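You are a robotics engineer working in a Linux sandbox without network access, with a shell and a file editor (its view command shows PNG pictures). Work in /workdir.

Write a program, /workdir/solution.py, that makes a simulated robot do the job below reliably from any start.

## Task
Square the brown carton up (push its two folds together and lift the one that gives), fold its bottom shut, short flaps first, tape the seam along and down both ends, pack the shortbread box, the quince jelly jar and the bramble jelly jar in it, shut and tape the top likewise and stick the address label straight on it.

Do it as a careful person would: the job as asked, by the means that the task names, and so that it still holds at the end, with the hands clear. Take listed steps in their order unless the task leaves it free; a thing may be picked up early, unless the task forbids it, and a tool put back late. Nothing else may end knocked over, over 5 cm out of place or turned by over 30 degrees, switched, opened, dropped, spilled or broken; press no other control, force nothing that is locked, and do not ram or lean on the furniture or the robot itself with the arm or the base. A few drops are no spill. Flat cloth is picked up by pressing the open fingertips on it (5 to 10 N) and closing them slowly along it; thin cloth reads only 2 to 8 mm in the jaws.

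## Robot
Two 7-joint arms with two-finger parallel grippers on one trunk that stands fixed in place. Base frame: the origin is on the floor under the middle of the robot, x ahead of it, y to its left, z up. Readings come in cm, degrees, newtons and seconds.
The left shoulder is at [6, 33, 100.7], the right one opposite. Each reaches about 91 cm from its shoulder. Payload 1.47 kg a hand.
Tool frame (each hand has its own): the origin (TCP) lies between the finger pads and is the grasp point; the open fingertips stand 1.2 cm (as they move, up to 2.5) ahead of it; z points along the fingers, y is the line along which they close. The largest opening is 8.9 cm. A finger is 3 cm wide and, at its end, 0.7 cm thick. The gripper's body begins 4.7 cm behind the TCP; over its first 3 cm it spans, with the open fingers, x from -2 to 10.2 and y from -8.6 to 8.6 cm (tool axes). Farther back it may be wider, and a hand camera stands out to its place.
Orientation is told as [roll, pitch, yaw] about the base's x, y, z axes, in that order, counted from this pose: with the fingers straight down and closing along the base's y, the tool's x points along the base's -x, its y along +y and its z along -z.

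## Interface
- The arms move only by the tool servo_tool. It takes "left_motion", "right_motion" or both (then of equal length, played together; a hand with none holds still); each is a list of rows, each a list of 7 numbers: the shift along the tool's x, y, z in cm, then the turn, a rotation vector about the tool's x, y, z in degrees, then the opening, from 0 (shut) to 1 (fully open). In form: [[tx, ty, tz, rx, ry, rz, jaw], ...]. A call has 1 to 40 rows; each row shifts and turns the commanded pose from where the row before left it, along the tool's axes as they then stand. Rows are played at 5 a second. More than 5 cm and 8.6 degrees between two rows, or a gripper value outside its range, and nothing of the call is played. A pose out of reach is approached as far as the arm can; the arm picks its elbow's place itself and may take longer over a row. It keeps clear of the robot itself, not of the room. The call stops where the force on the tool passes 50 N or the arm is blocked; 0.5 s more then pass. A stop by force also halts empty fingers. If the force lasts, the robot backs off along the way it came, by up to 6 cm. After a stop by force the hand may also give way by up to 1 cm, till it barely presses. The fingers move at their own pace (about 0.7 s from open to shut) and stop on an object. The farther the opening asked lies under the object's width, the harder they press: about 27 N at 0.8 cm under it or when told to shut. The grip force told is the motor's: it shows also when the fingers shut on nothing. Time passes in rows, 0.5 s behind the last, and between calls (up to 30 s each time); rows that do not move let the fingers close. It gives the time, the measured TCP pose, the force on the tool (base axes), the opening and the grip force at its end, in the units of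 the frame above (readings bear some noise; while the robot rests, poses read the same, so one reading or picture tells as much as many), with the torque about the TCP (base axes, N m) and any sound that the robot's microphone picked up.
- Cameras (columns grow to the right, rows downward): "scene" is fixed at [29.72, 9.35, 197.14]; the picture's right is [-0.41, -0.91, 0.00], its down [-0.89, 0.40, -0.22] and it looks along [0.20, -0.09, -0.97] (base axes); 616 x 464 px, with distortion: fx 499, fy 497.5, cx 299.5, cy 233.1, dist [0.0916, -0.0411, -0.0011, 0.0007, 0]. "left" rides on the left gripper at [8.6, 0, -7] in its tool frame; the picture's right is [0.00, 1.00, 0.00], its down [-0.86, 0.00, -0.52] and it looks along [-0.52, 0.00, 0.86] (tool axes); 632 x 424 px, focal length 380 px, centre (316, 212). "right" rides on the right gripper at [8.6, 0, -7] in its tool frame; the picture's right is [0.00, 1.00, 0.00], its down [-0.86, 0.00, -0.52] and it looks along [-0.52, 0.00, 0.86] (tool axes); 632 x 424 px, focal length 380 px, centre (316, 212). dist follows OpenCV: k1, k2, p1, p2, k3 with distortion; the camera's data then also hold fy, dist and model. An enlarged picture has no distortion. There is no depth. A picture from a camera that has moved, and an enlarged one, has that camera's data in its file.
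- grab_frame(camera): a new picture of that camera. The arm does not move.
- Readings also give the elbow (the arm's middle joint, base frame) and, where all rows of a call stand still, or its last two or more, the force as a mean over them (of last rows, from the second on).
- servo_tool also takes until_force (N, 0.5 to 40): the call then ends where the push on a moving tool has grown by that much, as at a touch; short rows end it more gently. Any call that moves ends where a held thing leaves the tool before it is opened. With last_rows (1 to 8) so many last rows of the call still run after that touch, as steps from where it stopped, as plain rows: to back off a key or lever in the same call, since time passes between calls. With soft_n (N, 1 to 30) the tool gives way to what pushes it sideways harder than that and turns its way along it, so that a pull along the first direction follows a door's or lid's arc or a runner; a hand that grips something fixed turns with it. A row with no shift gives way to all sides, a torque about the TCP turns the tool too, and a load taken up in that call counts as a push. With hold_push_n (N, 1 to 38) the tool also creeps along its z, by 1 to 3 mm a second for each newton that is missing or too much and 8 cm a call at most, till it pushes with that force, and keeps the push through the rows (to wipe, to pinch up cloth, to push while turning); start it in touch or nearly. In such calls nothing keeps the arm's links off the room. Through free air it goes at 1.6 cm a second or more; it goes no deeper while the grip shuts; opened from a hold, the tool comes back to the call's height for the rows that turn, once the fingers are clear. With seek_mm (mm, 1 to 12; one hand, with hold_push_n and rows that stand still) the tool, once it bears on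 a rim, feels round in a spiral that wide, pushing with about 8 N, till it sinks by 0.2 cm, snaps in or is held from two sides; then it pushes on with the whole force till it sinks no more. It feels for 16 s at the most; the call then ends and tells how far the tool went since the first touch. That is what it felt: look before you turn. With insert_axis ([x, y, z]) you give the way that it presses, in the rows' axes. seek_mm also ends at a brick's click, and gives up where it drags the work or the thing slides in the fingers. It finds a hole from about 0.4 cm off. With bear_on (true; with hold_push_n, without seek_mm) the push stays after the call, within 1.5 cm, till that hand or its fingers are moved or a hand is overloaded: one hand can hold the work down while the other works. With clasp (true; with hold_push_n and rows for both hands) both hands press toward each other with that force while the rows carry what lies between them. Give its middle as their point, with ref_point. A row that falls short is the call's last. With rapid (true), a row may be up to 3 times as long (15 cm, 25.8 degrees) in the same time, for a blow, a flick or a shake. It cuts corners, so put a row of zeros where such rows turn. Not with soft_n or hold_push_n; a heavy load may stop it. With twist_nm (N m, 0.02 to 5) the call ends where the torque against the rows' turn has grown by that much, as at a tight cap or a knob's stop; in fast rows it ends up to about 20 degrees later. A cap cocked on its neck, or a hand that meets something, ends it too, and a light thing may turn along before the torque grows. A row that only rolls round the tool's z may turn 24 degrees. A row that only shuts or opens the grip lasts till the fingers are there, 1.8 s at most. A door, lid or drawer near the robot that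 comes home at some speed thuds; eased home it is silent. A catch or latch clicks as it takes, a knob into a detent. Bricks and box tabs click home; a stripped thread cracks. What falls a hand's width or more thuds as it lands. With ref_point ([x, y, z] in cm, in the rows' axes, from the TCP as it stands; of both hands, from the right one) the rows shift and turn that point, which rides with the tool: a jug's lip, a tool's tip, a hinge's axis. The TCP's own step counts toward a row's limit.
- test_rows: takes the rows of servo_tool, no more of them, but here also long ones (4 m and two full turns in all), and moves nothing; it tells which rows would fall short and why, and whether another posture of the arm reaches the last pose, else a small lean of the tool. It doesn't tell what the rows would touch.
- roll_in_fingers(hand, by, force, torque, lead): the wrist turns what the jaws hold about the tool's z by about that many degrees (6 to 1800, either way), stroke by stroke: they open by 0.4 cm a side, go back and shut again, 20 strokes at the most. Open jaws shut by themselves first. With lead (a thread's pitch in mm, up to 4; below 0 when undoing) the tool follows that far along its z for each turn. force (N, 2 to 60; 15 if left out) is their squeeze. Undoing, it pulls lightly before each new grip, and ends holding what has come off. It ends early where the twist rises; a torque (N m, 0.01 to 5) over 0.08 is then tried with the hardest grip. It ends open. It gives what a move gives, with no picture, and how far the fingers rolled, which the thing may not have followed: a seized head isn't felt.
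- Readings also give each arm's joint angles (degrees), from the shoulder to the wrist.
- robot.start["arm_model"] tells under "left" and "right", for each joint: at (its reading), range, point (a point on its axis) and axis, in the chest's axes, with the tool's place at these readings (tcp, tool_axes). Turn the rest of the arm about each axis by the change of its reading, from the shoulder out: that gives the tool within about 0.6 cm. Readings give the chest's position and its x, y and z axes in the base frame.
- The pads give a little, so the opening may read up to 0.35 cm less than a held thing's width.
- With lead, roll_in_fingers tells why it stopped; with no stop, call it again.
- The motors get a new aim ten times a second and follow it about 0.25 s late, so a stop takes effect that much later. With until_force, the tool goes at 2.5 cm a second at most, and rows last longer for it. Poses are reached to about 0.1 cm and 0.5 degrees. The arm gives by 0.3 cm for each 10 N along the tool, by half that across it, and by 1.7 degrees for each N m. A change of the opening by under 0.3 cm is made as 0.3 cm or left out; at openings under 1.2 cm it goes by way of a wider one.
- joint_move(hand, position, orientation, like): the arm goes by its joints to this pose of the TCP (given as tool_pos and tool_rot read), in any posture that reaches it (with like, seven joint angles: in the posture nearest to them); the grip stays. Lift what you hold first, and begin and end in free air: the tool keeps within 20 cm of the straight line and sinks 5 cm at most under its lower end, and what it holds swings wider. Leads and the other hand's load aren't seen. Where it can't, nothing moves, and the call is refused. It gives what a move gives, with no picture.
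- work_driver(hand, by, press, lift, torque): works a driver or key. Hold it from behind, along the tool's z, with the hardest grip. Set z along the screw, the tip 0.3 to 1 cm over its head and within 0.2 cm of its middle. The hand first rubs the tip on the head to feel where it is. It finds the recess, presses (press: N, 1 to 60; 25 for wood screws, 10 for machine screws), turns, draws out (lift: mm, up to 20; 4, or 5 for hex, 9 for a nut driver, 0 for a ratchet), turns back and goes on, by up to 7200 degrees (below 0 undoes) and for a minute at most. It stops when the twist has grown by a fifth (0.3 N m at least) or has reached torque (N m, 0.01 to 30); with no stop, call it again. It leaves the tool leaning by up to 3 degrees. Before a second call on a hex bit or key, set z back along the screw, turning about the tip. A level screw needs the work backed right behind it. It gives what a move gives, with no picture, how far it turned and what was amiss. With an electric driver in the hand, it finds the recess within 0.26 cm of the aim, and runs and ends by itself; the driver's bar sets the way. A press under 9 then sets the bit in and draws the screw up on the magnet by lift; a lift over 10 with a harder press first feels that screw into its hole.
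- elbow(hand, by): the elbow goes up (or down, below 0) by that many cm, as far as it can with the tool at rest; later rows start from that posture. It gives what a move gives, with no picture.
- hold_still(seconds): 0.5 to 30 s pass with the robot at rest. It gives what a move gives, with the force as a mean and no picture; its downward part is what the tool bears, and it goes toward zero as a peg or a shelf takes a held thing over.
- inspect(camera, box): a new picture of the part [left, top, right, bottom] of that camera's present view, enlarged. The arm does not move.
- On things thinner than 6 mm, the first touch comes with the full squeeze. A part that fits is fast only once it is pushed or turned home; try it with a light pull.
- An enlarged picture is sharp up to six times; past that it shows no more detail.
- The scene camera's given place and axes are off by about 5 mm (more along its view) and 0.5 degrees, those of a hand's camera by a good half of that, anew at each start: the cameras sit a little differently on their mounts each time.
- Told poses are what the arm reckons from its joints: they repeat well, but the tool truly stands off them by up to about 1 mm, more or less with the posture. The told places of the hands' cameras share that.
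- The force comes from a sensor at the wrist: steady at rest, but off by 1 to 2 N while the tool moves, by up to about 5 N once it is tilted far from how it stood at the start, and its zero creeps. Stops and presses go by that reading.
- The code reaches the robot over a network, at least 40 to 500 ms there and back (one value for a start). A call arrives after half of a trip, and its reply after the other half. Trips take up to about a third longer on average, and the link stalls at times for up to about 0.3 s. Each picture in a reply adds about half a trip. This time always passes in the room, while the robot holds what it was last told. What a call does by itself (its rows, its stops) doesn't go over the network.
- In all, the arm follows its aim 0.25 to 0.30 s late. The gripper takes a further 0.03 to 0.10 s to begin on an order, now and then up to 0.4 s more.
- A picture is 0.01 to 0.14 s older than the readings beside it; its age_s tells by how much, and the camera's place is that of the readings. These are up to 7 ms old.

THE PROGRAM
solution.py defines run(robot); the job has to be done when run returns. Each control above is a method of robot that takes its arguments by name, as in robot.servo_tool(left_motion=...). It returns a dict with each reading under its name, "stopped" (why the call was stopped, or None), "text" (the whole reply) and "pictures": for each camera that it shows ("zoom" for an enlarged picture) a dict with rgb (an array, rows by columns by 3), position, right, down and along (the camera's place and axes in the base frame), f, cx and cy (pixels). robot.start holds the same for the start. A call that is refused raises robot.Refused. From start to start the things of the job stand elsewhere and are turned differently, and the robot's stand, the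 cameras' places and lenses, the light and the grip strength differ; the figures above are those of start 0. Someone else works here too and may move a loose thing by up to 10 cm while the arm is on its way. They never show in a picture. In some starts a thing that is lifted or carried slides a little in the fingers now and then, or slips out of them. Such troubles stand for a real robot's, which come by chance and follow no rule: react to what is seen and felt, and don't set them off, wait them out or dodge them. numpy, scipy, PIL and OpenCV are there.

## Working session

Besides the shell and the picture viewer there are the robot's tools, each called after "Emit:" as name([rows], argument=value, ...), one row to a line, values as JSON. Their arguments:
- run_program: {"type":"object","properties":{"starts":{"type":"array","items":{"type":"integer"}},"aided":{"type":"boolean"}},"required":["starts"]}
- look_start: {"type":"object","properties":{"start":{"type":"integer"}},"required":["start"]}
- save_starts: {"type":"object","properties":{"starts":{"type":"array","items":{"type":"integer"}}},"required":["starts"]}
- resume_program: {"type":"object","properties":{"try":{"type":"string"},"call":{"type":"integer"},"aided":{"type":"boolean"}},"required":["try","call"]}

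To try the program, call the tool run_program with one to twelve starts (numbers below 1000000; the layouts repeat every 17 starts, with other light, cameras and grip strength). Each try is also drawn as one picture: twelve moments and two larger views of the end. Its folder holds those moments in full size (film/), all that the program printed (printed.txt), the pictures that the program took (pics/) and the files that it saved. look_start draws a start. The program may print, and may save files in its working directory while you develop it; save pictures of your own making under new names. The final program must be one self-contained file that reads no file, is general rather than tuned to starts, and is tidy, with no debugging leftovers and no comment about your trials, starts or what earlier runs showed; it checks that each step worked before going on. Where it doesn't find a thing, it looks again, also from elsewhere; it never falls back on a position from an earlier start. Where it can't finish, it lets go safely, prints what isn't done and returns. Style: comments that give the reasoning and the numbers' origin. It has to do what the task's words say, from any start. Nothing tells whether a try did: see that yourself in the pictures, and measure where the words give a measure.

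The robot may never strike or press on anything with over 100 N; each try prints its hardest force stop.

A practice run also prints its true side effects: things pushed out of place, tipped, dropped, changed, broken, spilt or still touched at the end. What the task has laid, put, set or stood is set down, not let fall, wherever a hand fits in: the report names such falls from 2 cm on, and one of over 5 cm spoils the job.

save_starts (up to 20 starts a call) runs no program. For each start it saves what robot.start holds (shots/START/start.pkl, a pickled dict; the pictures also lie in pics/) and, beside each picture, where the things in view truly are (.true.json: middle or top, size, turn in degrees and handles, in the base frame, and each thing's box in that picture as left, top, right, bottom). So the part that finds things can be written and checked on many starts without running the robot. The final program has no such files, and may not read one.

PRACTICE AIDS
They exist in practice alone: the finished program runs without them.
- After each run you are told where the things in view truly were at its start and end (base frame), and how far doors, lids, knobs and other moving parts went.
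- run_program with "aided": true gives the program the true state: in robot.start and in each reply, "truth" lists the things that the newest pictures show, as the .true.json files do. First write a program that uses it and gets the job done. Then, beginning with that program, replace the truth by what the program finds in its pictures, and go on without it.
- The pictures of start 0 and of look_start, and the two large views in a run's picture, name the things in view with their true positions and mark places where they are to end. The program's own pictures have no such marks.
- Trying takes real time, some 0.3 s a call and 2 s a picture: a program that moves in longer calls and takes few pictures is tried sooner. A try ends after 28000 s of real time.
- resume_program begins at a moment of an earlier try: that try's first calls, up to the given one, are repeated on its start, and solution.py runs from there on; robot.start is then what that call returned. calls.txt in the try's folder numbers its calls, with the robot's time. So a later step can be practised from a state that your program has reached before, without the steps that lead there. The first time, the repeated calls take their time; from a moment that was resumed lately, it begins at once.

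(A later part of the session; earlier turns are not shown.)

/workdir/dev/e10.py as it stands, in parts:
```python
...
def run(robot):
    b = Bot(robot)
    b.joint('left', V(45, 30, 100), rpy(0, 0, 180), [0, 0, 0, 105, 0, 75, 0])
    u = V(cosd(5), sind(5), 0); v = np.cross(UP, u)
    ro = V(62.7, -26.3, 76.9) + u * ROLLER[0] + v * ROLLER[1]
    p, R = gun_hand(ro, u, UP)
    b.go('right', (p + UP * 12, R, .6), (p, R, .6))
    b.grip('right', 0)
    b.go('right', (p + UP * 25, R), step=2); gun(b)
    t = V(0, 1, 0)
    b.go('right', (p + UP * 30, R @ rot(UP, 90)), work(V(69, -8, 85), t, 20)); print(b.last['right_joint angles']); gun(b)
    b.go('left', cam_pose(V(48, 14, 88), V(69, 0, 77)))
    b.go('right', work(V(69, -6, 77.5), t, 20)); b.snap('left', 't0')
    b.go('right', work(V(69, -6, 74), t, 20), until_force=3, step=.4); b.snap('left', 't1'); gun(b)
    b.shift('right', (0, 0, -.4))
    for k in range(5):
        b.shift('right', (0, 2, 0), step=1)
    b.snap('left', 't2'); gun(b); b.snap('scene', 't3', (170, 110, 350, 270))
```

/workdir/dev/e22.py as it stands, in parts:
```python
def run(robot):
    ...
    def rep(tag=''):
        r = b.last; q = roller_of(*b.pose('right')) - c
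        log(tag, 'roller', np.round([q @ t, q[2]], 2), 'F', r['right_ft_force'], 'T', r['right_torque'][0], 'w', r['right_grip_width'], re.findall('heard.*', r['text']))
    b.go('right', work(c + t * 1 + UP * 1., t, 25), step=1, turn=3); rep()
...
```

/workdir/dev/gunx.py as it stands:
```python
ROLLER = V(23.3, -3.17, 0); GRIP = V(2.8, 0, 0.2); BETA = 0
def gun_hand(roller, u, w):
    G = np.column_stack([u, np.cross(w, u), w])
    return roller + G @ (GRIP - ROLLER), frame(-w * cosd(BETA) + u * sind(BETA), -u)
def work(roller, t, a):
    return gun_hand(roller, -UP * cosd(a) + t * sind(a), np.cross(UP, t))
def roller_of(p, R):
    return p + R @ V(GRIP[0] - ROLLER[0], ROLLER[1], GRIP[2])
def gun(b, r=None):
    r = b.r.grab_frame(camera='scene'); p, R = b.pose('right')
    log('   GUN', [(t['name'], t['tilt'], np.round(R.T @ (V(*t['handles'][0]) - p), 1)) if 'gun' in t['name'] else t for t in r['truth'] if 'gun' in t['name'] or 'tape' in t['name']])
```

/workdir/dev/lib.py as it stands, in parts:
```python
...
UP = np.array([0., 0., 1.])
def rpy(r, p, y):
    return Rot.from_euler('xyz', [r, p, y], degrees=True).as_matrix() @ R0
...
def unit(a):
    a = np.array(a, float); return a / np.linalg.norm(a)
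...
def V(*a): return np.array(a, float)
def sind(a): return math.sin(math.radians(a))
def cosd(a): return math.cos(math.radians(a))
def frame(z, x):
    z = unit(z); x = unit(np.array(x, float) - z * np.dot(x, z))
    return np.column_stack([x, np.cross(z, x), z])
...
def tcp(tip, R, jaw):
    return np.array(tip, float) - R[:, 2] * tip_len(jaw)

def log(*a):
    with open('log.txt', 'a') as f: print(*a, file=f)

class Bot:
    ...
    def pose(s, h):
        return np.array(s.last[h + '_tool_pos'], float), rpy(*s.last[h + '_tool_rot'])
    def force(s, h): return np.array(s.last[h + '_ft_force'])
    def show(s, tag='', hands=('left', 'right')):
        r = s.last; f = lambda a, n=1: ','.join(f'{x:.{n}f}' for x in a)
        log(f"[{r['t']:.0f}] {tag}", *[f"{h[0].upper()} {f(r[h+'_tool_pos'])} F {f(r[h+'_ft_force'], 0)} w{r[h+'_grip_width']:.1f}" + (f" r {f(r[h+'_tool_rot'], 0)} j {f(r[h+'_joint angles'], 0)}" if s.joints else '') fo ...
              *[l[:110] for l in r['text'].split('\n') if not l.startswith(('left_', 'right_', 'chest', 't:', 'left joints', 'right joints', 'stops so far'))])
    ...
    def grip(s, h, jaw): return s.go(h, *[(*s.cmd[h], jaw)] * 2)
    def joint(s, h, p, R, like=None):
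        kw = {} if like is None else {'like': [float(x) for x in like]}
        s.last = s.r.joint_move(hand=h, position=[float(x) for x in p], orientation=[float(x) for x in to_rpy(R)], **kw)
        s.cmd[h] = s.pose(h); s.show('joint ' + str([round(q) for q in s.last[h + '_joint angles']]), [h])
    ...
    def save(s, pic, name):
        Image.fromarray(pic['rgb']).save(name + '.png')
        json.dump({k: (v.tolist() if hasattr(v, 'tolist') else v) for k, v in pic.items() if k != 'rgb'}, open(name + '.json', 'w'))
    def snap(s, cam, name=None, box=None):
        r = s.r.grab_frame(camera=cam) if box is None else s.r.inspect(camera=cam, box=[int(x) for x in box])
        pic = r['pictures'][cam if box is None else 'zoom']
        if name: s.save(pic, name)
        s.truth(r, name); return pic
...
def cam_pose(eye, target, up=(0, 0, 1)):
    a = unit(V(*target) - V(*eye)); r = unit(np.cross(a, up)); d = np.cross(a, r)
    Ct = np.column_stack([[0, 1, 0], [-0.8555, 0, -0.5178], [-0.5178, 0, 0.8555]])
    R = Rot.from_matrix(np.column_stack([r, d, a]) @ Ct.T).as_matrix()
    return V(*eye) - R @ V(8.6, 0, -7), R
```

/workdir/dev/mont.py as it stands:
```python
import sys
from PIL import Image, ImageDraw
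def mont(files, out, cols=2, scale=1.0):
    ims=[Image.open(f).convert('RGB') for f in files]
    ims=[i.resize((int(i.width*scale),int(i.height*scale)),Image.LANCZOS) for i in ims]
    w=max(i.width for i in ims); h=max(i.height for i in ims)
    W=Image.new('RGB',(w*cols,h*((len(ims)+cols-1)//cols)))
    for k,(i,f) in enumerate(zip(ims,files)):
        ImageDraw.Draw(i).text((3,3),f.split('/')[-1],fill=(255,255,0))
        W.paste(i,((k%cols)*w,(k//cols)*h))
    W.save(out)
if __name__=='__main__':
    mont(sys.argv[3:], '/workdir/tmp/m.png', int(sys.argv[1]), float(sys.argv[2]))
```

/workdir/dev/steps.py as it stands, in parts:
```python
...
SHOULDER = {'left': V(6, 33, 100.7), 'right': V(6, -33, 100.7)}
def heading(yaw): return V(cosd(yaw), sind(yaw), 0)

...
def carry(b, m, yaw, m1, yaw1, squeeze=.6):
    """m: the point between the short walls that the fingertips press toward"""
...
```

Emit:
resume_program(try="034_start17", call=75, aided=true)

```text
start 17: the program ran to its end; ended at 150 s after 14 calls; force stops 0; side effects: parcel back bottom is still touched; parcel front bottom is still touched; picture: runs/041_start17/film.png
truly, at the start (base frame, cm): brown carton middle [69.4, 10.8, 74.2], turned -93.0 degrees; shortbread box middle [64.6, 41.2, 76.2], turned -163.0 degrees; brown carton inside top [65.5, 11.0, 80.3], turned -93.0 degrees; quince jelly jar middle [55.6, 31.9, 77.0], turned -65.0 degrees; bramble jelly jar middle [71.6, 27.9, 77.0], turned -4.0 degrees; address label middle [62.9, -43.2, 81.5], turned -75.0 degrees; brown carton right bottom flap middle [61.4, -5.4, 74.4], turned to -0.0 degrees (shut 90.0, open 0.0); brown carton back bottom flap middle [61.3, -0.9, 75.0], turned to 0.0 degrees (shut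 90.0, open 0.0); brown carton left bottom flap middle [62.4, 15.6, 74.8], turned to 0.0 degrees (shut 90.0, open 0.0); brown carton front bottom flap middle [61.8, 11.1, 74.2], turned to 0.0 degrees (shut 90.0, open 0.0); brown carton back wall middle [68.9, -1.2, 75.0], turned to 178.0 degrees (shut 90.0, open 0.0); brown carton left wall middle [69.6, 15.3, 74.8], turned to 2.0 degrees (shut 90.0, open 0.0); red tape gun middle [71.9, -23.8, 76.9], turned 5.0 degrees; brown carton back top flap middle [76.5, -1.5, 75.0], turned to 0.0 degrees (shut 90.0, open 0.0); brown carton left top flap middle [76.9, 15.0, 74.8], turned to 0.0 degrees (shut 90.0, open 0.0)
truly, at the end (base frame, cm): brown carton middle [57.2, -1.8, 84.6], turned -57.0 degrees; shortbread box middle [64.6, 41.2, 76.2], turned -163.0 degrees; brown carton inside top [62.4, 1.6, 88.6], turned -57.0 degrees; bramble jelly jar middle [71.6, 27.9, 77.0], turned -4.0 degrees; address label middle [62.9, -43.2, 81.5], turned -75.0 degrees; brown carton left wall middle [56.5, 10.5, 84.6], turned to 89.9 degrees (shut 90.0, open 0.0); brown carton front bottom flap middle [59.8, -0.1, 89.2], turned to 90.4 degrees (shut 90.0, open 0.0); brown carton back bottom flap middle [65.0, 3.3, 89.2], turned to 90.4 degrees (shut 90.0, open 0.0); brown carton back wall middle [67.5, 5.0, 84.6], turned to 90.1 degrees (shut 90.0, open 0.0); brown carton left top flap middle [56.5, 10.5, 77.4], turned to -0.0 degrees (shut 90.0, open 0.0); brown carton right bottom flap middle [66.6, -4.8, 88.8], turned to 90.0 degrees (shut 90.0, open 0.0); brown carton front top flap middle [57.1, -1.9, 77.0], turned to -3.1 degrees (shut 90.0, open 0.0); label stand middle [65.5, -42.5, 77.7], turned -75.0 degrees; red tape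 gun middle [71.9, -23.8, 76.9], turned 5.0 degrees; leaflet middle [98.7, 16.6, 87.3], turned -87.0 degrees
truly, parts that move: brown carton right bottom flap turns from 90 (shut) to 0 (open) degrees: -0 at the start, -0 to 90.1 on the way, 90 at the end; brown carton back bottom flap turns from 90 (shut) to 0 (open) degrees: 0 at the start, 0 to 90.4 on the way, 90.4 at the end; brown carton left bottom flap turns from 90 (shut) to 0 (open) degrees: 0 at the start, 0 to 90 on the way, 90 at the end; brown carton front bottom flap turns from 90 (shut) to 0 (open) degrees: 0 at the start, 0 to 90.4 on the way, 90.4 at the end; brown carton back wall turns from 90 (shut) to 0 (open) degrees: 178 at the start, 90.1 to 178 on the way, 90.1 at the end; brown carton left wall turns from 90 (shut) to 0 (open) degrees: 2 at the start, 2 to 89.9 on the way, 89.9 at the end; brown carton back top flap turns from 90 (shut) to 0 (open) degrees: 0 at the start, -1.3 to 4.1 on the way, 4.1 at the end; brown carton left top flap turns from 90 (shut) to 0 (open) degrees: 0 at the start, 0 to 0 on the way, -0 at the end
```

```bash
cd /workdir; dev/pr; cd runs/$(ls runs | tail -1); tail -1 calls.txt; python3 ../../dev/mont.py 3 .7 rel.png ca?.png hold.png
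```

```text
[128]  L 49.8,28.1,100.8 F -0,-0,-0 w4.1 r -1,-1,-180 j 3,-6,4,116,-1,71,7
   T rel 54.6 4.1 84.6 -88.0 90 bbf=52 fbf=52 lbf=88 lw=87 rbf=88
[60.77123836  4.31550439 84.6       ] -88.0
[132]  L 59.6,19.9,84.3 F 0,-1,-1 w3.6 r 18,-37,-99 j -0,20,4,120,62,42,41 R 60.5,-10.7,85.7 F -0,1,-0 w3.5 r -55,-22,120 j 8,19,11,124,128,26,-34
[134]  L 59.7,18.1,84.3 F -1,3,-0 w3.6 r 18,-37,-99 j 2,20,5,120,63,39,42 R 60.4,-8.9,85.6 F 0,-3,-0 w3.5 r -55,-22,120 j 10,20,11,122,132,24,-35
   T ca0 54.7 4.3 84.7 -88.0 90 bbf=52 fbf=52 lbf=86 lw=90 rbf=86
[137]  L 54.1,12.3,84.2 F -2,3,1 w3.6 r 19,-37,-68 j 15,13,13,130,116,6,30 R 68.7,-10.4,85.7 F 2,-2,0 w3.5 r -56,-21,152 j 1,39,7,96,74,52,-8
   T ca1 56.9 -2.1 84.7 -57.0 90 bbf=51 fbf=51 lbf=86 lw=90 rbf=86
[140]  L 53.2,13.5,84.3 F 1,-1,-1 w3.6 r 19,-37,-68 j 14,11,13,133,116,7,30 R 69.3,-11.4,85.7 F -0,1,0 w3.5 r -56,-22,152 j 0,40,6,94,73,53,-7
[142]  L 51.8,15.7,98.4 F 0,-1,-2 w3.6 r 19,-37,-68 j 6,-15,15,144,54,18,93 R 71.0,-14.0,99.7 F -0,1,-0 w3.5 r -55,-22,152 j -1,30,4,87,64,63,9
   T ca2 56.8 -2.1 84.6 -57.0 90 bbf=51 fbf=51 lbf=86 lw=90 rbf=86
[61.97879076  1.26314604 84.6       ] -57.0
[145]  R 50.0,-28.0,103.9 F 0,0,0 w8.9 r 0,0,180 j 7,-7,-0,113,-0,74,7
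[147]  L 56.7,9.4,95.7 F 0,-1,-1 w4.5 r 0,-39,-57 j 4,3,17,127,51,27,103
[149]  L 57.1,9.6,91.8 F -5,2,31 w4.7 r 1,-40,-57 j 4,8,18,128,60,21,92
   T hold 57.2 -1.8 84.6 -57.0 90 bbf=90 fbf=90 ftf=-3 lw=90 rbf=90
89 149.5 s grab_frame
```

View /workdir/tmp/m.png

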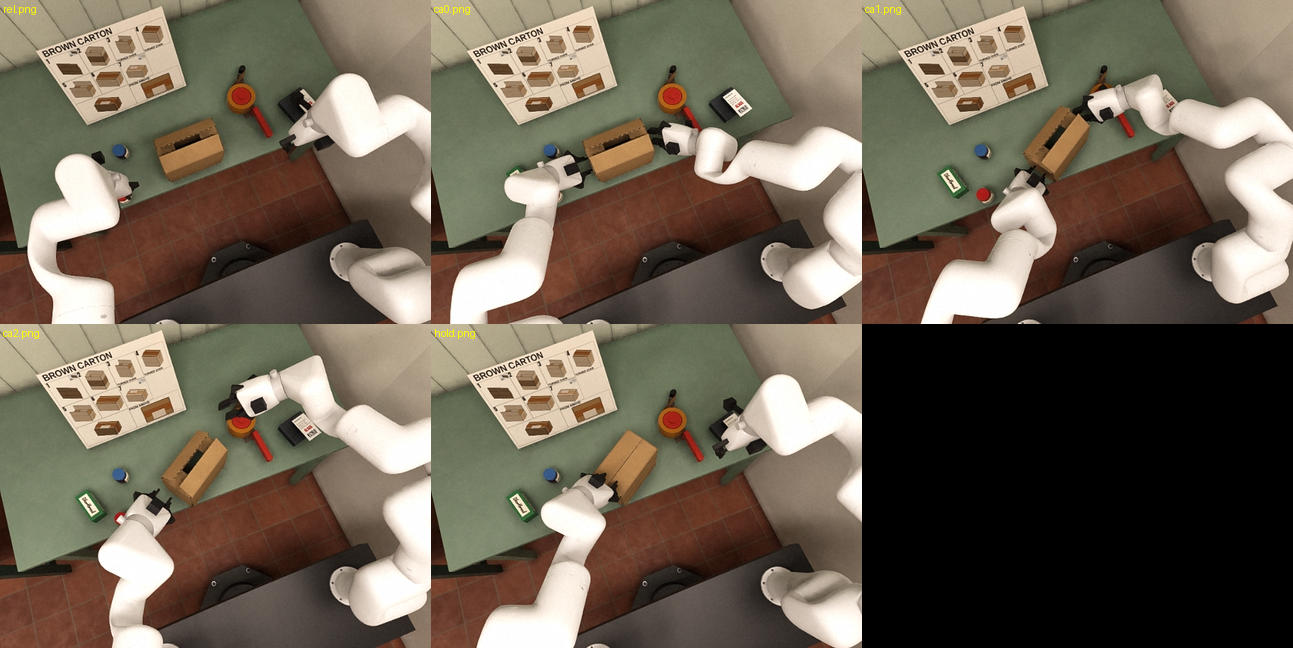

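```bash
cd /workdir/dev
cat >> gunx.py <<'E'
def pick_gun(b):
    u = heading(5); h = V(62.7, -26.3, 76.9); p = h + u * 2.8 + UP * .2; R = frame(-UP, -u)
    b.holding = True
    b.joint('right', p + UP * 18, R, [10, 20, 0, 80, 0, 80, -165])
    b.go('right', (p + UP * 6, R, .6), (p, R, .6)); b.grip('right', 0)
    b.go('right', (p + UP * 4, R), (V(64, -32, 100), R), step=2)
    b.go('right', (V(62, -32, 104), rpy(0, 0, -90)), (V(60, -32, 108), rpy(0, 0, 180) ), turn=6)
    b.go('right', (V(62, -30, 110), rpy(0, 90, 180)), turn=6)
E
cat > e25.py <<'E'
def run(robot):
    b = Bot(robot); b.joints = True
    c = V(62.35, 1.55, 89.55); t = heading(123)
    def rep(tag=''):
        r = b.last; q = roller_of(*b.pose('right')) - c; F = b.force('right')
        log(tag, 'roller', np.round([q @ t, q[2]], 2), 'F', np.round([F @ t, F[2] + 4.1], 1), 'T', round(V(*r['right_torque']) @ np.cross(t, UP), 2), 'w', r['right_grip_width'], 'j', np.round(r['right_joint angles']).astype(int), re.findall('heard.*', r['text']))
    def go(*pts, **kw):
        b.go('right', *[work(c + t * y + UP * z, t, a) for y, z, a in pts], **{'step': .7, 'turn': 3, **kw}); rep(pts[-1])
    pick_gun(b); b.verbose = False
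    go((-17, 4, 35), step=3, turn=6); go((-13.5, -4.5, 35), step=2)
    go((-11.5, -4.5, 35)); go((-11.5, -.2, 35)); go((-11.3, .5, 35), (-10.7, .95, 35), (-9.5, 1., 33), step=.4); go((1, 1, 15), step=1)
    b.holding = False
    p, R = b.cmd['left']; b.go('left', (p + UP * 4, R), (p + UP * 8 + t * 4, R), (V(55, 40, 104), rpy(0, 20, 180))); b.snap('scene')
    b.go('left', cam_pose(V(72, 46, 98), V(56, 10, 86), (1, 0, 0))); b.show()
    b.holding = True
    B = (190, 90, 440, 330); b.snap('left', 'a0', B)
    go((10, 1.1, -42), step=1); b.snap('left', 'a1', B)
    go((10.9, 1.1, -45), (11.5, .75, -48), (11.8, .1, -50), step=.3); b.snap('left', 'a2', B)
    go((11.7, -2, -50)); b.snap('left', 'a3', B)
    go((11.4, -6.5, -50)); b.snap('left', 'a4', B)
    for a in (-45, -41, -37, -33):
        go((11.4, -6.5, a)); b.snap('scene')
        if 'snap' in b.last['text']: break
    b.snap('left', 'a5', B)
    go((15, -6, -50), (17, 6, -40), step=2); b.snap('left', 'a6', B)
E
./mk steps.py gunx.py e25.py
```

```text
(no output)
```

Emit:
resume_program(try="041_start17", call=89, aided=true)

```text
start 17: the program ran to its end; ended at 224 s after 36 calls; force stops 0; side effects: parcel gun is still touched; picture: runs/042_start17/film.png
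truly, at the start (base frame, cm): brown carton middle [69.4, 10.8, 74.2], turned -93.0 degrees; shortbread box middle [64.6, 41.2, 76.2], turned -163.0 degrees; brown carton inside top [65.5, 11.0, 80.3], turned -93.0 degrees; quince jelly jar middle [55.6, 31.9, 77.0], turned -65.0 degrees; bramble jelly jar middle [71.6, 27.9, 77.0], turned -4.0 degrees; address label middle [62.9, -43.2, 81.5], turned -75.0 degrees; brown carton right bottom flap middle [61.4, -5.4, 74.4], turned to -0.0 degrees (shut 90.0, open 0.0); brown carton back bottom flap middle [61.3, -0.9, 75.0], turned to 0.0 degrees (shut 90.0, open 0.0); brown carton left bottom flap middle [62.4, 15.6, 74.8], turned to 0.0 degrees (shut 90.0, open 0.0); brown carton front bottom flap middle [61.8, 11.1, 74.2], turned to 0.0 degrees (shut 90.0, open 0.0); brown carton back wall middle [68.9, -1.2, 75.0], turned to 178.0 degrees (shut 90.0, open 0.0); brown carton left wall middle [69.6, 15.3, 74.8], turned to 2.0 degrees (shut 90.0, open 0.0); red tape gun middle [71.9, -23.8, 76.9], turned 5.0 degrees; brown carton back top flap middle [76.5, -1.5, 75.0], turned to 0.0 degrees (shut 90.0, open 0.0); brown carton left top flap middle [76.9, 15.0, 74.8], turned to 0.0 degrees (shut 90.0, open 0.0)
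truly, at the end (base frame, cm): brown carton middle [57.5, -2.9, 84.6], turned -57.0 degrees; shortbread box middle [64.6, 41.2, 76.2], turned -163.0 degrees; brown carton inside top [62.7, 0.4, 88.6], turned -57.0 degrees; quince jelly jar middle [55.6, 31.9, 77.0], turned -65.0 degrees; bramble jelly jar middle [71.6, 27.9, 77.0], turned -4.0 degrees; address label middle [62.9, -43.2, 81.5], turned -75.0 degrees; red tape gun middle [50.3, 19.8, 110.2], turned -59.0 degrees; brown carton left wall middle [57.0, 9.4, 84.6], turned to 89.7 degrees (shut 90.0, open 0.0); brown carton left bottom flap middle [58.6, 6.8, 88.8], turned to 89.9 degrees (shut 90.0, open 0.0); brown carton left top flap middle [57.0, 9.4, 77.4], turned to -0.0 degrees (shut 90.0, open 0.0); brown carton back wall middle [67.9, 3.7, 84.6], turned to 90.3 degrees (shut 90.0, open 0.0); brown carton back bottom flap middle [65.4, 2.1, 89.2], turned to 90.3 degrees (shut 90.0, open 0.0); brown carton front bottom flap middle [60.1, -1.3, 89.2], turned to 90.3 degrees (shut 90.0, open 0.0); brown carton back top flap middle [67.9, 3.7, 77.0], turned to 0.1 degrees (shut 90.0, open 0.0); leaflet middle [98.7, 16.6, 87.3], turned -87.0 degrees; brown carton right bottom flap middle [66.8, -6.0, 88.8], turned to 89.9 degrees (shut 90.0, open 0.0)
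truly, parts that move: brown carton right bottom flap turns from 90 (shut) to 0 (open) degrees: -0 at the start, -0 to 90.1 on the way, 89.9 at the end; brown carton back bottom flap turns from 90 (shut) to 0 (open) degrees: 0 at the start, 0 to 90.4 on the way, 90.3 at the end; brown carton left bottom flap turns from 90 (shut) to 0 (open) degrees: 0 at the start, 0 to 90 on the way, 89.9 at the end; brown carton front bottom flap turns from 90 (shut) to 0 (open) degrees: 0 at the start, 0 to 90.4 on the way, 90.3 at the end; brown carton back wall turns from 90 (shut) to 0 (open) degrees: 178 at the start, 90.1 to 178 on the way, 90.3 at the end; brown carton left wall turns from 90 (shut) to 0 (open) degrees: 2 at the start, 2 to 89.9 on the way, 89.7 at the end; brown carton back top flap turns from 90 (shut) to 0 (open) degrees: 0 at the start, 0 to 0.2 on the way, 0.1 at the end; brown carton left top flap turns from 90 (shut) to 0 (open) degrees: 0 at the start, 0 to 0 on the way, -0 at the end
```

```bash
cd /workdir; dev/pr 6; cd runs/$(ls runs | tail -1); tail -1 calls.txt; python3 ../../dev/mont.py 3 .7 a[1-6].png
```

```text
[172]  R 62.1,-30.2,110.0 F 1,1,-4 w2.2 r -40,90,140 j -12,7,19,145,7,-62,-5
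(-17, 4, 35) roller [-17.17   4.08] F [0.7 0.4] T -0.15 w 2.18 j [-28  48  27  85 -64 -44  65] []
(-13.5, -4.5, 35) roller [-13.67  -4.39] F [0.8 0.3] T -0.15 w 2.18 j [-23  52  25  95 -51 -52  48] []
(-11.5, -4.5, 35) roller [-12.08  -4.5 ] F [-2.5  0. ] T -0.62 w 2.18 j [-22  50  24  99 -47 -54  44] []
(-11.5, -0.2, 35) roller [-11.91  -0.05] F [-2.   1.2] T -0.4 w 2.18 j [-23  45  26 100 -48 -50  48] []
(-9.5, 1.0, 33) roller [-9.57  1.17] F [0.5 0.2] T -0.14 w 2.18 j [-21  41  26 104 -44 -50  45] []
(1, 1, 15) roller [0.88 1.2 ] F [ 0.5 -0.2] T -0.03 w 2.18 j [ -2  25  24 122 -16 -54  14] []
[189]  L 54.8,12.5,97.2 F -0,-1,-1 w0.0 r -0,-39,-57 j 2,-4,15,131,52,32,101 heard: rip stopped in row 3 (left hand): the held thing left the tool; the commanded pose is now the measured one
   T  56.9 -2.0 84.6 -56.0 90 bbf=84 fbf=84 lbf=89 lw=90
[196]  L 64.5,38.3,95.5 F -1,-2,-1 w0.0 r 72,3,-172 j -24,40,-6,83,67,97,-41 R 66.3,-4.9,110.0 F -0,1,-0 w2.2 r -91,74,123 j -2,25,25,122,-16,-54,16
   T a0 56.9 -2.0 84.6 -56.0 90 bbf=84 fbf=84 lbf=89 lw=90
(10, 1.1, -42) roller [10.14  1.64] F [0.5 0.2] T 0.3 w 2.18 j [ 48  31  17 110  34 -60 -69] ['heard: rip, rip, rip']
   T a1 56.9 -2.0 84.6 -56.0 90 bbf=90 fbf=90 lbf=90 lw=90
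(11.8, 0.1, -50) roller [11.97  0.67] F [0.1 0.2] T 0.33 w 2.18 j [ 54  38  15 104  37 -63 -79] []
   T a2 56.9 -2.0 84.6 -56.0 90 bbf=90 fbf=90 lbf=90 lw=90
(11.7, -2, -50) roller [11.72 -1.4 ] F [0.6 0.6] T 0.32 w 2.18 j [ 54  40  14 105  35 -65 -77] []
   T a3 57.1 -2.3 84.6 -57.0 90 bbf=90 fbf=90 lbf=90 lw=90
(11.4, -6.5, -50) roller [11.47 -5.82] F [0.7 0.5] T 0.35 w 2.18 j [ 54  46  13 104  32 -69 -74] []
   T a4 57.2 -2.5 84.6 -57.0 90 bbf=90 fbf=90 lbf=90 lw=90
(11.4, -6.5, -45) roller [11.46 -5.81] F [0.7 0.9] T 0.31 w 2.18 j [ 52  44  15 106  31 -68 -69] []
   T  57.3 -2.6 84.6 -57.0 90 bbf=90 fbf=90 lbf=90 lw=90 rbf=90
(11.4, -6.5, -41) roller [11.46 -5.88] F [0.6 0.3] T 0.29 w 2.18 j [ 50  42  16 108  30 -68 -64] []
   T  57.3 -2.7 84.6 -57.0 90 bbf=90 fbf=90 lbf=90 lw=90 rbf=90
(11.4, -6.5, -37) roller [11.48 -5.89] F [0.7 0. ] T 0.31 w 2.18 j [ 47  40  16 110  29 -67 -60] []
   T  57.3 -2.7 84.6 -57.0 90 bbf=90 fbf=90 lbf=90 lw=90 rbf=90
(11.4, -6.5, -33) roller [11.5  -5.91] F [0.4 0.4] T 0.27 w 2.18 j [ 45  38  17 112  28 -67 -56] []
   T  57.5 -2.9 84.6 -57.0 90 bbf=90 fbf=90 lbf=90 lw=90 rbf=90
   T a5 57.5 -2.9 84.6 -57.0 90 bbf=90 fbf=90 lbf=90 lw=90 rbf=90
(17, 6, -40) roller [16.84  6.68] F [ 0.5 -0.1] T 0.3 w 2.18 j [ 56  32  18  97  47 -56 -82] ['heard: snap']
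   T a6 57.5 -2.9 84.6 -57.0 90 bbf=90 fbf=90 lbf=90 lw=90 rbf=90
125 223.8 s inspect
```

View /workdir/tmp/m.png

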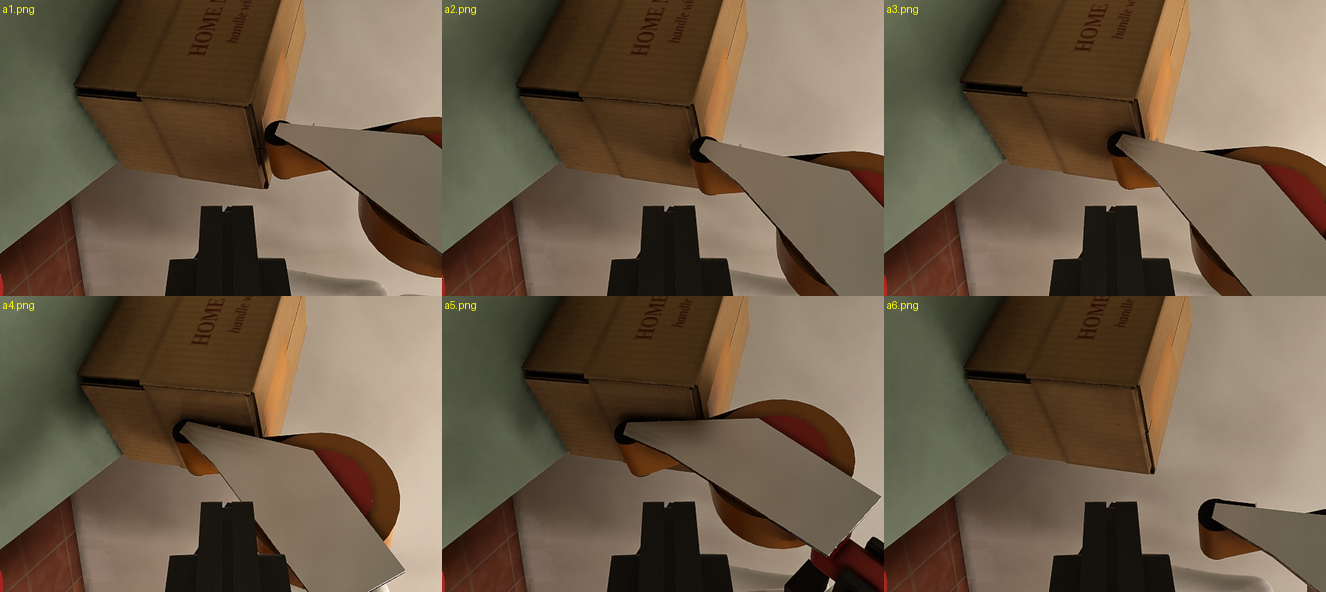

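```bash
cd /workdir/runs/042_start17; python3 - <<'E'
from PIL import Image
a=Image.open('film/'+sorted(__import__('os').listdir('film'))[-1]); print(a.size)
b=Image.open('a6.png'); print(b.size)
a=a.crop((200,130,380,290)).resize((720,640),Image.LANCZOS)
m=Image.new('RGB',(720+b.size[0],640)); m.paste(a,(0,0)); m.paste(b,(720,0)); m.save('/workdir/tmp/m.png')
E
sed -n 90,104p calls.txt
```

```text
(640, 400)
(632, 424)
90 154.1 s joint_move
91 156.6 s servo_tool
92 158.3 s servo_tool
93 161.5 s servo_tool
94 168.6 s servo_tool
95 172.5 s servo_tool
96 174.9 s servo_tool
97 176.6 s servo_tool
98 177.9 s servo_tool
99 180.1 s servo_tool
100 182.6 s servo_tool
101 186.7 s servo_tool
102 188.6 s servo_tool
103 192.9 s servo_tool
104 193.1 s grab_frame
```

View /workdir/tmp/m.png

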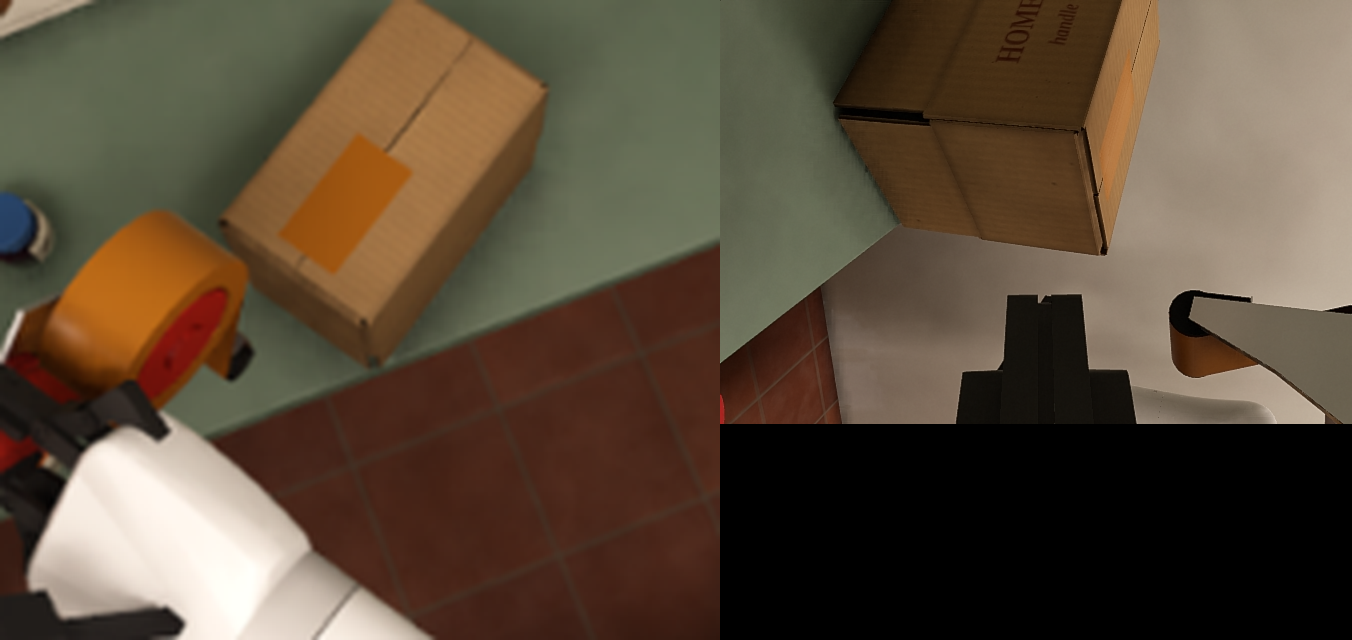

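```bash
cd /workdir/dev
cat >> gunx.py <<'E'
class Tape:
    def __init__(s, b, c, t): s.b, s.c, s.t = b, c, t
    def rep(s, tag=''):
        b, t = s.b, s.t; r = b.last; q = roller_of(*b.pose('right')) - s.c; F = b.force('right')
        log(tag, 'roller', np.round([q @ t, q[2]], 2), 'F', np.round([F @ t, F[2] + 4.1], 1), 'T', round(V(*r['right_torque']) @ np.cross(t, UP), 2), 'w', r['right_grip_width'], *re.findall('heard.*', r['text']))
    def go(s, *pts, **kw):
        s.b.go('right', *[work(s.c + s.t * y + UP * z, s.t, a) for y, z, a in pts], **{'step': .7, 'turn': 3, **kw}); s.rep(np.round(pts[-1], 2))
E
cat > e26.py <<'E'
def run(robot):
    b = Bot(robot); b.holding = True; b.verbose = False; b.jaw['left'] = .5
    T = Tape(b, V(62.35, 1.55, 89.55), heading(123))
    for k in range(9): T.go((-11.9 + .12 * k, -5 + .35 * k, 35))
    T.go((-11.1, -.5, 35)); T.go((-11.3, .5, 35), (-10.7, .95, 30), (-10, 1.1, 25), step=.4)
    T.go((-10, 1.6, 0)); 
    for k in range(10): T.go((-10 + .5 * k, 1.45 - .08 * k, 0))
    T.go((-5.5, 1.7, 0)); T.go((-2, 1.7, 0))
    for k in range(8): T.go((-2 + .5 * k, 1.45 - .08 * k, 0))
    T.go((1.5, 6, 0), (-10, 6, 20), step=2)
    b.snap('scene', 'z', (230, 150, 400, 280))
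E
./mk steps.py gunx.py e26.py
```

```text
(no output)
```

Emit:
resume_program(try="042_start17", call=97, aided=true)

```text
start 17: the program ran to its end; ended at 218 s after 34 calls; force stops 0; side effects: parcel back bottom is still touched; parcel front bottom is still touched; parcel gun is still touched; picture: runs/043_start17/film.png
truly, at the start (base frame, cm): brown carton middle [69.4, 10.8, 74.2], turned -93.0 degrees; shortbread box middle [64.6, 41.2, 76.2], turned -163.0 degrees; brown carton inside top [65.5, 11.0, 80.3], turned -93.0 degrees; quince jelly jar middle [55.6, 31.9, 77.0], turned -65.0 degrees; bramble jelly jar middle [71.6, 27.9, 77.0], turned -4.0 degrees; address label middle [62.9, -43.2, 81.5], turned -75.0 degrees; brown carton right bottom flap middle [61.4, -5.4, 74.4], turned to -0.0 degrees (shut 90.0, open 0.0); brown carton back bottom flap middle [61.3, -0.9, 75.0], turned to 0.0 degrees (shut 90.0, open 0.0); brown carton left bottom flap middle [62.4, 15.6, 74.8], turned to 0.0 degrees (shut 90.0, open 0.0); brown carton front bottom flap middle [61.8, 11.1, 74.2], turned to 0.0 degrees (shut 90.0, open 0.0); brown carton back wall middle [68.9, -1.2, 75.0], turned to 178.0 degrees (shut 90.0, open 0.0); brown carton left wall middle [69.6, 15.3, 74.8], turned to 2.0 degrees (shut 90.0, open 0.0); red tape gun middle [71.9, -23.8, 76.9], turned 5.0 degrees; brown carton back top flap middle [76.5, -1.5, 75.0], turned to 0.0 degrees (shut 90.0, open 0.0); brown carton left top flap middle [76.9, 15.0, 74.8], turned to 0.0 degrees (shut 90.0, open 0.0)
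truly, at the end (base frame, cm): brown carton middle [57.3, -1.8, 84.6], turned -57.0 degrees; shortbread box middle [64.6, 41.2, 76.2], turned -163.0 degrees; brown carton inside top [62.4, 1.6, 88.6], turned -57.0 degrees; bramble jelly jar middle [71.6, 27.9, 77.0], turned -4.0 degrees; address label middle [62.9, -43.2, 81.5], turned -75.0 degrees; brown carton left bottom flap middle [58.3, 7.9, 88.8], turned to 90.0 degrees (shut 90.0, open 0.0); brown carton left wall middle [56.6, 10.5, 84.6], turned to 89.7 degrees (shut 90.0, open 0.0); red tape gun middle [73.1, -14.8, 107.1], turned 122.0 degrees; brown carton front bottom flap middle [59.8, -0.1, 89.2], turned to 90.4 degrees (shut 90.0, open 0.0); brown carton back bottom flap middle [65.1, 3.2, 89.2], turned to 90.4 degrees (shut 90.0, open 0.0); brown carton back wall middle [67.7, 4.9, 84.6], turned to 90.3 degrees (shut 90.0, open 0.0); brown carton left top flap middle [56.6, 10.5, 77.4], turned to -0.0 degrees (shut 90.0, open 0.0); brown carton right bottom flap middle [66.6, -4.8, 88.8], turned to 90.0 degrees (shut 90.0, open 0.0); brown carton front top flap middle [57.1, -1.9, 77.0], turned to -3.0 degrees (shut 90.0, open 0.0); brown carton right wall middle [68.3, -7.4, 84.6], turned to 89.7 degrees (shut 90.0, open 0.0); leaflet middle [98.7, 16.6, 87.3], turned -87.0 degrees
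truly, parts that move: brown carton right bottom flap turns from 90 (shut) to 0 (open) degrees: -0 at the start, -0 to 90 on the way, 90 at the end; brown carton back bottom flap turns from 90 (shut) to 0 (open) degrees: 0 at the start, 0 to 90.4 on the way, 90.4 at the end; brown carton left bottom flap turns from 90 (shut) to 0 (open) degrees: 0 at the start, 0 to 90 on the way, 90 at the end; brown carton front bottom flap turns from 90 (shut) to 0 (open) degrees: 0 at the start, 0 to 90.4 on the way, 90.4 at the end; brown carton back wall turns from 90 (shut) to 0 (open) degrees: 178 at the start, 90.1 to 178 on the way, 90.3 at the end; brown carton left wall turns from 90 (shut) to 0 (open) degrees: 2 at the start, 2 to 89.9 on the way, 89.7 at the end; brown carton back top flap turns from 90 (shut) to 0 (open) degrees: 0 at the start, 0 to 0 on the way, 0 at the end; brown carton left top flap turns from 90 (shut) to 0 (open) degrees: 0 at the start, 0 to 0 on the way, -0 at the end
```

```bash
cd /workdir; dev/pr; cd runs/$(ls runs | tail -1); python3 ../../dev/mont.py 1 1 z.png
```

```text
[-11.9  -5.   35. ] roller [-12.14  -5.01] F [-1.7  0.4] T -0.44 w 2.18
[-11.78  -4.65  35.  ] roller [-12.08  -4.79] F [-2.6 -0.1] T -0.61 w 2.18
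[-11.66  -4.3   35.  ] roller [-12.07  -4.51] F [-2.6 -0.2] T -0.65 w 2.18
[-11.54  -3.95  35.  ] roller [-12.06  -4.19] F [-3.2  0.1] T -0.74 w 2.18
[-11.42  -3.6   35.  ] roller [-12.01  -3.95] F [-4.  -0.5] T -0.87 w 2.18 heard: rip
[-11.3   -3.25  35.  ] roller [-11.98  -3.56] F [-4.8 -0.3] T -0.96 w 2.18
[-11.18  -2.9   35.  ] roller [-11.98  -3.21] F [-4.4 -0.4] T -0.98 w 2.18
[-11.06  -2.55  35.  ] roller [-11.96  -2.93] F [-5.1 -0.6] T -1.09 w 2.22
[-10.94  -2.2   35.  ] roller [-11.85  -2.57] F [-5.5 -0.4] T -1.1 w 2.22
[-11.1  -0.5  35. ] roller [-11.83  -0.83] F [-4.2 -0.2] T -0.88 w 2.22 heard: rip
[-10.    1.1  25. ] roller [-9.88  1.23] F [0.2 0. ] T -0.08 w 2.18 heard: rip
[-10.    1.6   0. ] roller [-9.88  1.67] F [0.3 0. ] T 0.06 w 2.18
[-10.     1.45   0.  ] roller [-9.96  1.53] F [0.3 0.1] T 0.07 w 2.18
[-9.5   1.37  0.  ] roller [-9.49  1.51] F [0.3 0.1] T 0.07 w 2.18
[-9.    1.29  0.  ] roller [-9.02  1.33] F [0.5 0.1] T 0.07 w 2.18
[-8.5   1.21  0.  ] roller [-8.57  1.31] F [0.3 0.1] T 0.09 w 2.18
[-8.    1.13  0.  ] roller [-8.02  1.22] F [0.6 0.3] T 0.07 w 2.18
[-7.5   1.05  0.  ] roller [-7.54  1.1 ] F [0.4 0.4] T 0.08 w 2.18
[-7.    0.97  0.  ] roller [-6.93  1.12] F [0.3 1.9] T 0.13 w 2.18
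[-6.5   0.89  0.  ] roller [-6.54  1.1 ] F [0.1 4.2] T 0.11 w 2.18
[-6.    0.81  0.  ] roller [-6.01  1.09] F [-0.5  7. ] T 0.14 w 2.18 heard: rip
[-5.5   0.73  0.  ] roller [-5.47  1.09] F [-0.2  6.9] T 0.15 w 2.18
[-5.5  1.7  0. ] roller [-5.53  1.69] F [0.6 0.4] T 0.09 w 2.18
[-2.   1.7  0. ] roller [-1.94  1.78] F [-0.   0.1] T 0.07 w 2.18
[-2.    1.45  0.  ] roller [-2.04  1.48] F [0.3 0.4] T 0.07 w 2.18
[-1.5   1.37  0.  ] roller [-1.54  1.43] F [0.  0.4] T 0.07 w 2.18
[-1.    1.29  0.  ] roller [-0.98  1.38] F [0.3 0.1] T 0.08 w 2.18
[-0.5   1.21  0.  ] roller [-0.55  1.24] F [0.6 0.4] T 0.07 w 2.18
[0.   1.13 0.  ] roller [0.   1.21] F [1.1 0.3] T 0.07 w 2.18
[0.5  1.05 0.  ] roller [0.48 1.15] F [0.5 0.1] T 0.08 w 2.18
[1.   0.97 0.  ] roller [1.01 1.1 ] F [0.1 1.5] T 0.08 w 2.18
[1.5  0.89 0.  ] roller [1.55 1.12] F [-0.   3.7] T 0.13 w 2.18
[-10   6  20] roller [-9.98  6.06] F [0.9 0.1] T -0.06 w 2.18 heard: snap, rip, snap
   T z 57.3 -1.8 84.6 -57.0 90 bbf=90 fbf=90 ftf=-3 lbf=90 lw=90 rbf=90
```

View /workdir/tmp/m.png

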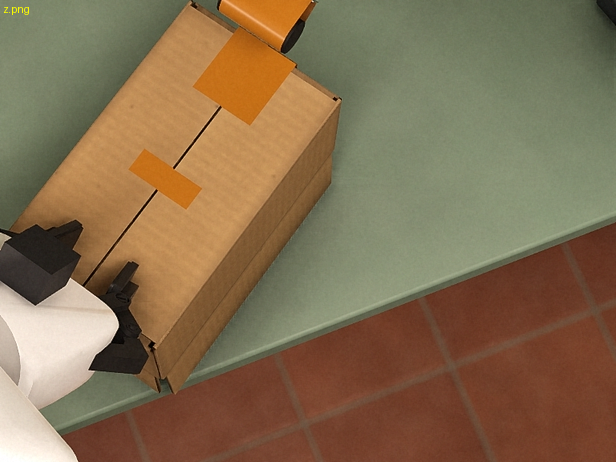

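```bash
cd /workdir/dev
cat >> gunx.py <<'E'
    def press(s, y, z, a, n, want, zero, k):
        """creep against the face with outward normal n=(ny,nz) until it pushes back with want"""
        n3 = s.t * n[0] + UP * n[1]
        for i in range(14):
            F = (s.b.force('right') - zero) @ n3
            if abs(F - want) < 1: break
            d = float(np.clip((want - F) / k, -.4, .4)); y -= d * n[0]; z -= d * n[1]
            s.go((y, z, a))
        return y, z
def tape(b, c, t):
    T = Tape(b, c, t); b.verbose = False; b.holding = True
    T.go((-17, 4, 45), step=3, turn=6); T.go((-14.5, -4.8, 60), step=2); T.go((-12.9, -4.8, 60))
    zero = b.force('right')
    y, z = T.press(-12.9, -4.8, 60, (-1, 0), 6.5, zero, 12)
    T.go((y, -2.5, 60)); y, z = T.press(y, -2.5, 60, (-1, 0), 6.5, zero, 12)
    e = (roller_of(*b.pose('right')) - c) @ t + 12.0; log('wall off by', e)
    T.go((y, -.8, 60)); T.go((e - 11.5, .1, 55), step=.4); T.go((e - 11.1, .65, 48), step=.4); T.go((e - 10.5, .9, 40), step=.4); T.go((e - 10, 1., 0), step=.4)
    y, z = T.press(e - 10, 1., 0, (0, 1), 9, zero, 20)
    T.go((-4, z, -9), step=1); y, z = T.press(-4, z, -9, (0, 1), 9, zero, 20)
    T.go((2, z, -9), step=1); y, z = T.press(2, z, -9, (0, 1), 9, zero, 20)
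    b.holding = False; b.verbose = True
    p, R = b.cmd['left']; b.go('left', (p + UP * 4, R), (p + UP * 8 + t * 4, R), (V(52, 45, 112), rpy(0, 20, 180))); b.snap('scene')
    b.holding = True; b.verbose = False
    T.go((8.5, z, -9), step=1); T.go((8.5, z + .2, -40), (8.5, z + .1, -70))
    b.verbose = True
    s = unit((SHOULDER['left'] - c) * V(1, 1, 0)); R = frame(-UP * cosd(20) - s * sind(20), -t)
    at = lambda z: (tcp(c + t * 0 + UP * z + R[:, 0] * 1.5, R, .7), R, .7)
    b.go('left', (V(58, 22, 120), R), at(14), at(2)); b.go('left', at(-.8), step=.7); b.snap('scene', 'h2')
    b.verbose = False
    y, z = T.press(8.5, z + .1, -70, (0, 1), 5.5, zero, 8)
    T.go((e + 10.2, z, -70)); T.go((e + 11, z - .15, -72), step=.4); T.go((e + 11.5, z - .7, -75), step=.4); T.go((e + 11.6, -1.2, -75), step=.4)
    y = e + 11.6
    for z in (-1.2, -3, -4.8):
        T.go((y, z, -75)); y, z = T.press(y, z, -75, (1, 0), 6, zero, 12)
    b.snap('scene', 'h3')
    return T, y
E
cat > e27.py <<'E'
def run(robot):
    b = Bot(robot); b.joints = True; b.jaw['left'] = .5
    T, y = tape(b, V(62.35, 1.55, 89.55), heading(123)); b.show()
    for a in (-55, -45, -40, -35):
        T.go((y + .3, -4.8, a))
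        if 'snap' in b.last['text']: break
    T.go((y + 4, -4.8, -65), (y + 9, 0, -70), step=1.5)
    b.holding = False
    p, R = b.cmd['left']; b.go('left', (p + UP * 15, R), (V(58, 22, 120), R), (V(55, 45, 112), rpy(0, 20, 180)))
    b.go('left', cam_pose(V(72, 46, 98), V(56, 10, 86), (1, 0, 0))); b.show()
    b.snap('left', 'a0', (190, 90, 440, 330)); b.snap('scene', 'a1', (230, 150, 400, 300))
E
./mk steps.py gunx.py e27.py
```

```text
(no output)
```

Emit:
resume_program(try="042_start17", call=95, aided=true)

```text
start 17: the program ran to its end; ended at 263 s after 46 calls; force stops 0; side effects: parcel gun is still touched; picture: runs/044_start17/film.png
truly, at the start (base frame, cm): brown carton middle [69.4, 10.8, 74.2], turned -93.0 degrees; shortbread box middle [64.6, 41.2, 76.2], turned -163.0 degrees; brown carton inside top [65.5, 11.0, 80.3], turned -93.0 degrees; quince jelly jar middle [55.6, 31.9, 77.0], turned -65.0 degrees; bramble jelly jar middle [71.6, 27.9, 77.0], turned -4.0 degrees; address label middle [62.9, -43.2, 81.5], turned -75.0 degrees; brown carton right bottom flap middle [61.4, -5.4, 74.4], turned to -0.0 degrees (shut 90.0, open 0.0); brown carton back bottom flap middle [61.3, -0.9, 75.0], turned to 0.0 degrees (shut 90.0, open 0.0); brown carton left bottom flap middle [62.4, 15.6, 74.8], turned to 0.0 degrees (shut 90.0, open 0.0); brown carton front bottom flap middle [61.8, 11.1, 74.2], turned to 0.0 degrees (shut 90.0, open 0.0); brown carton back wall middle [68.9, -1.2, 75.0], turned to 178.0 degrees (shut 90.0, open 0.0); brown carton left wall middle [69.6, 15.3, 74.8], turned to 2.0 degrees (shut 90.0, open 0.0); red tape gun middle [71.9, -23.8, 76.9], turned 5.0 degrees; brown carton back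 top flap middle [76.5, -1.5, 75.0], turned to 0.0 degrees (shut 90.0, open 0.0); brown carton left top flap middle [76.9, 15.0, 74.8], turned to 0.0 degrees (shut 90.0, open 0.0)
truly, at the end (base frame, cm): brown carton middle [58.4, -3.4, 84.6], turned -57.0 degrees; shortbread box middle [64.6, 41.2, 76.2], turned -163.0 degrees; brown carton inside top [63.6, -0.1, 88.6], turned -57.0 degrees; quince jelly jar middle [55.6, 31.9, 77.0], turned -65.0 degrees; bramble jelly jar middle [71.6, 27.9, 77.0], turned -4.0 degrees; address label middle [62.8, -43.2, 81.5], turned -75.0 degrees; red tape gun middle [45.0, 28.8, 99.5], turned -59.0 degrees; brown carton left wall middle [57.8, 8.9, 84.6], turned to 89.7 degrees (shut 90.0, open 0.0); brown carton left bottom flap middle [59.5, 6.3, 88.8], turned to 89.9 degrees (shut 90.0, open 0.0); brown carton left top flap middle [57.8, 8.9, 77.4], turned to -0.0 degrees (shut 90.0, open 0.0); brown carton back wall middle [68.8, 3.2, 84.6], turned to 90.3 degrees (shut 90.0, open 0.0); brown carton back bottom flap middle [66.2, 1.6, 89.2], turned to 90.1 degrees (shut 90.0, open 0.0); brown carton front bottom flap middle [60.9, -1.7, 89.2], turned to 90.3 degrees (shut 90.0, open 0.0); leaflet middle [98.7, 16.6, 87.3], turned -87.0 degrees
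truly, parts that move: brown carton right bottom flap turns from 90 (shut) to 0 (open) degrees: -0 at the start, -0 to 90 on the way, 89.9 at the end; brown carton back bottom flap turns from 90 (shut) to 0 (open) degrees: 0 at the start, 0 to 90.4 on the way, 90.1 at the end; brown carton left bottom flap turns from 90 (shut) to 0 (open) degrees: 0 at the start, 0 to 90 on the way, 89.9 at the end; brown carton front bottom flap turns from 90 (shut) to 0 (open) degrees: 0 at the start, 0 to 90.4 on the way, 90.3 at the end; brown carton back wall turns from 90 (shut) to 0 (open) degrees: 178 at the start, 90.1 to 178 on the way, 90.3 at the end; brown carton left wall turns from 90 (shut) to 0 (open) degrees: 2 at the start, 2 to 89.9 on the way, 89.7 at the end; brown carton back top flap turns from 90 (shut) to 0 (open) degrees: 0 at the start, 0 to 1.4 on the way, 1.4 at the end; brown carton left top flap turns from 90 (shut) to 0 (open) degrees: 0 at the start, 0 to 0 on the way, -0 at the end
```

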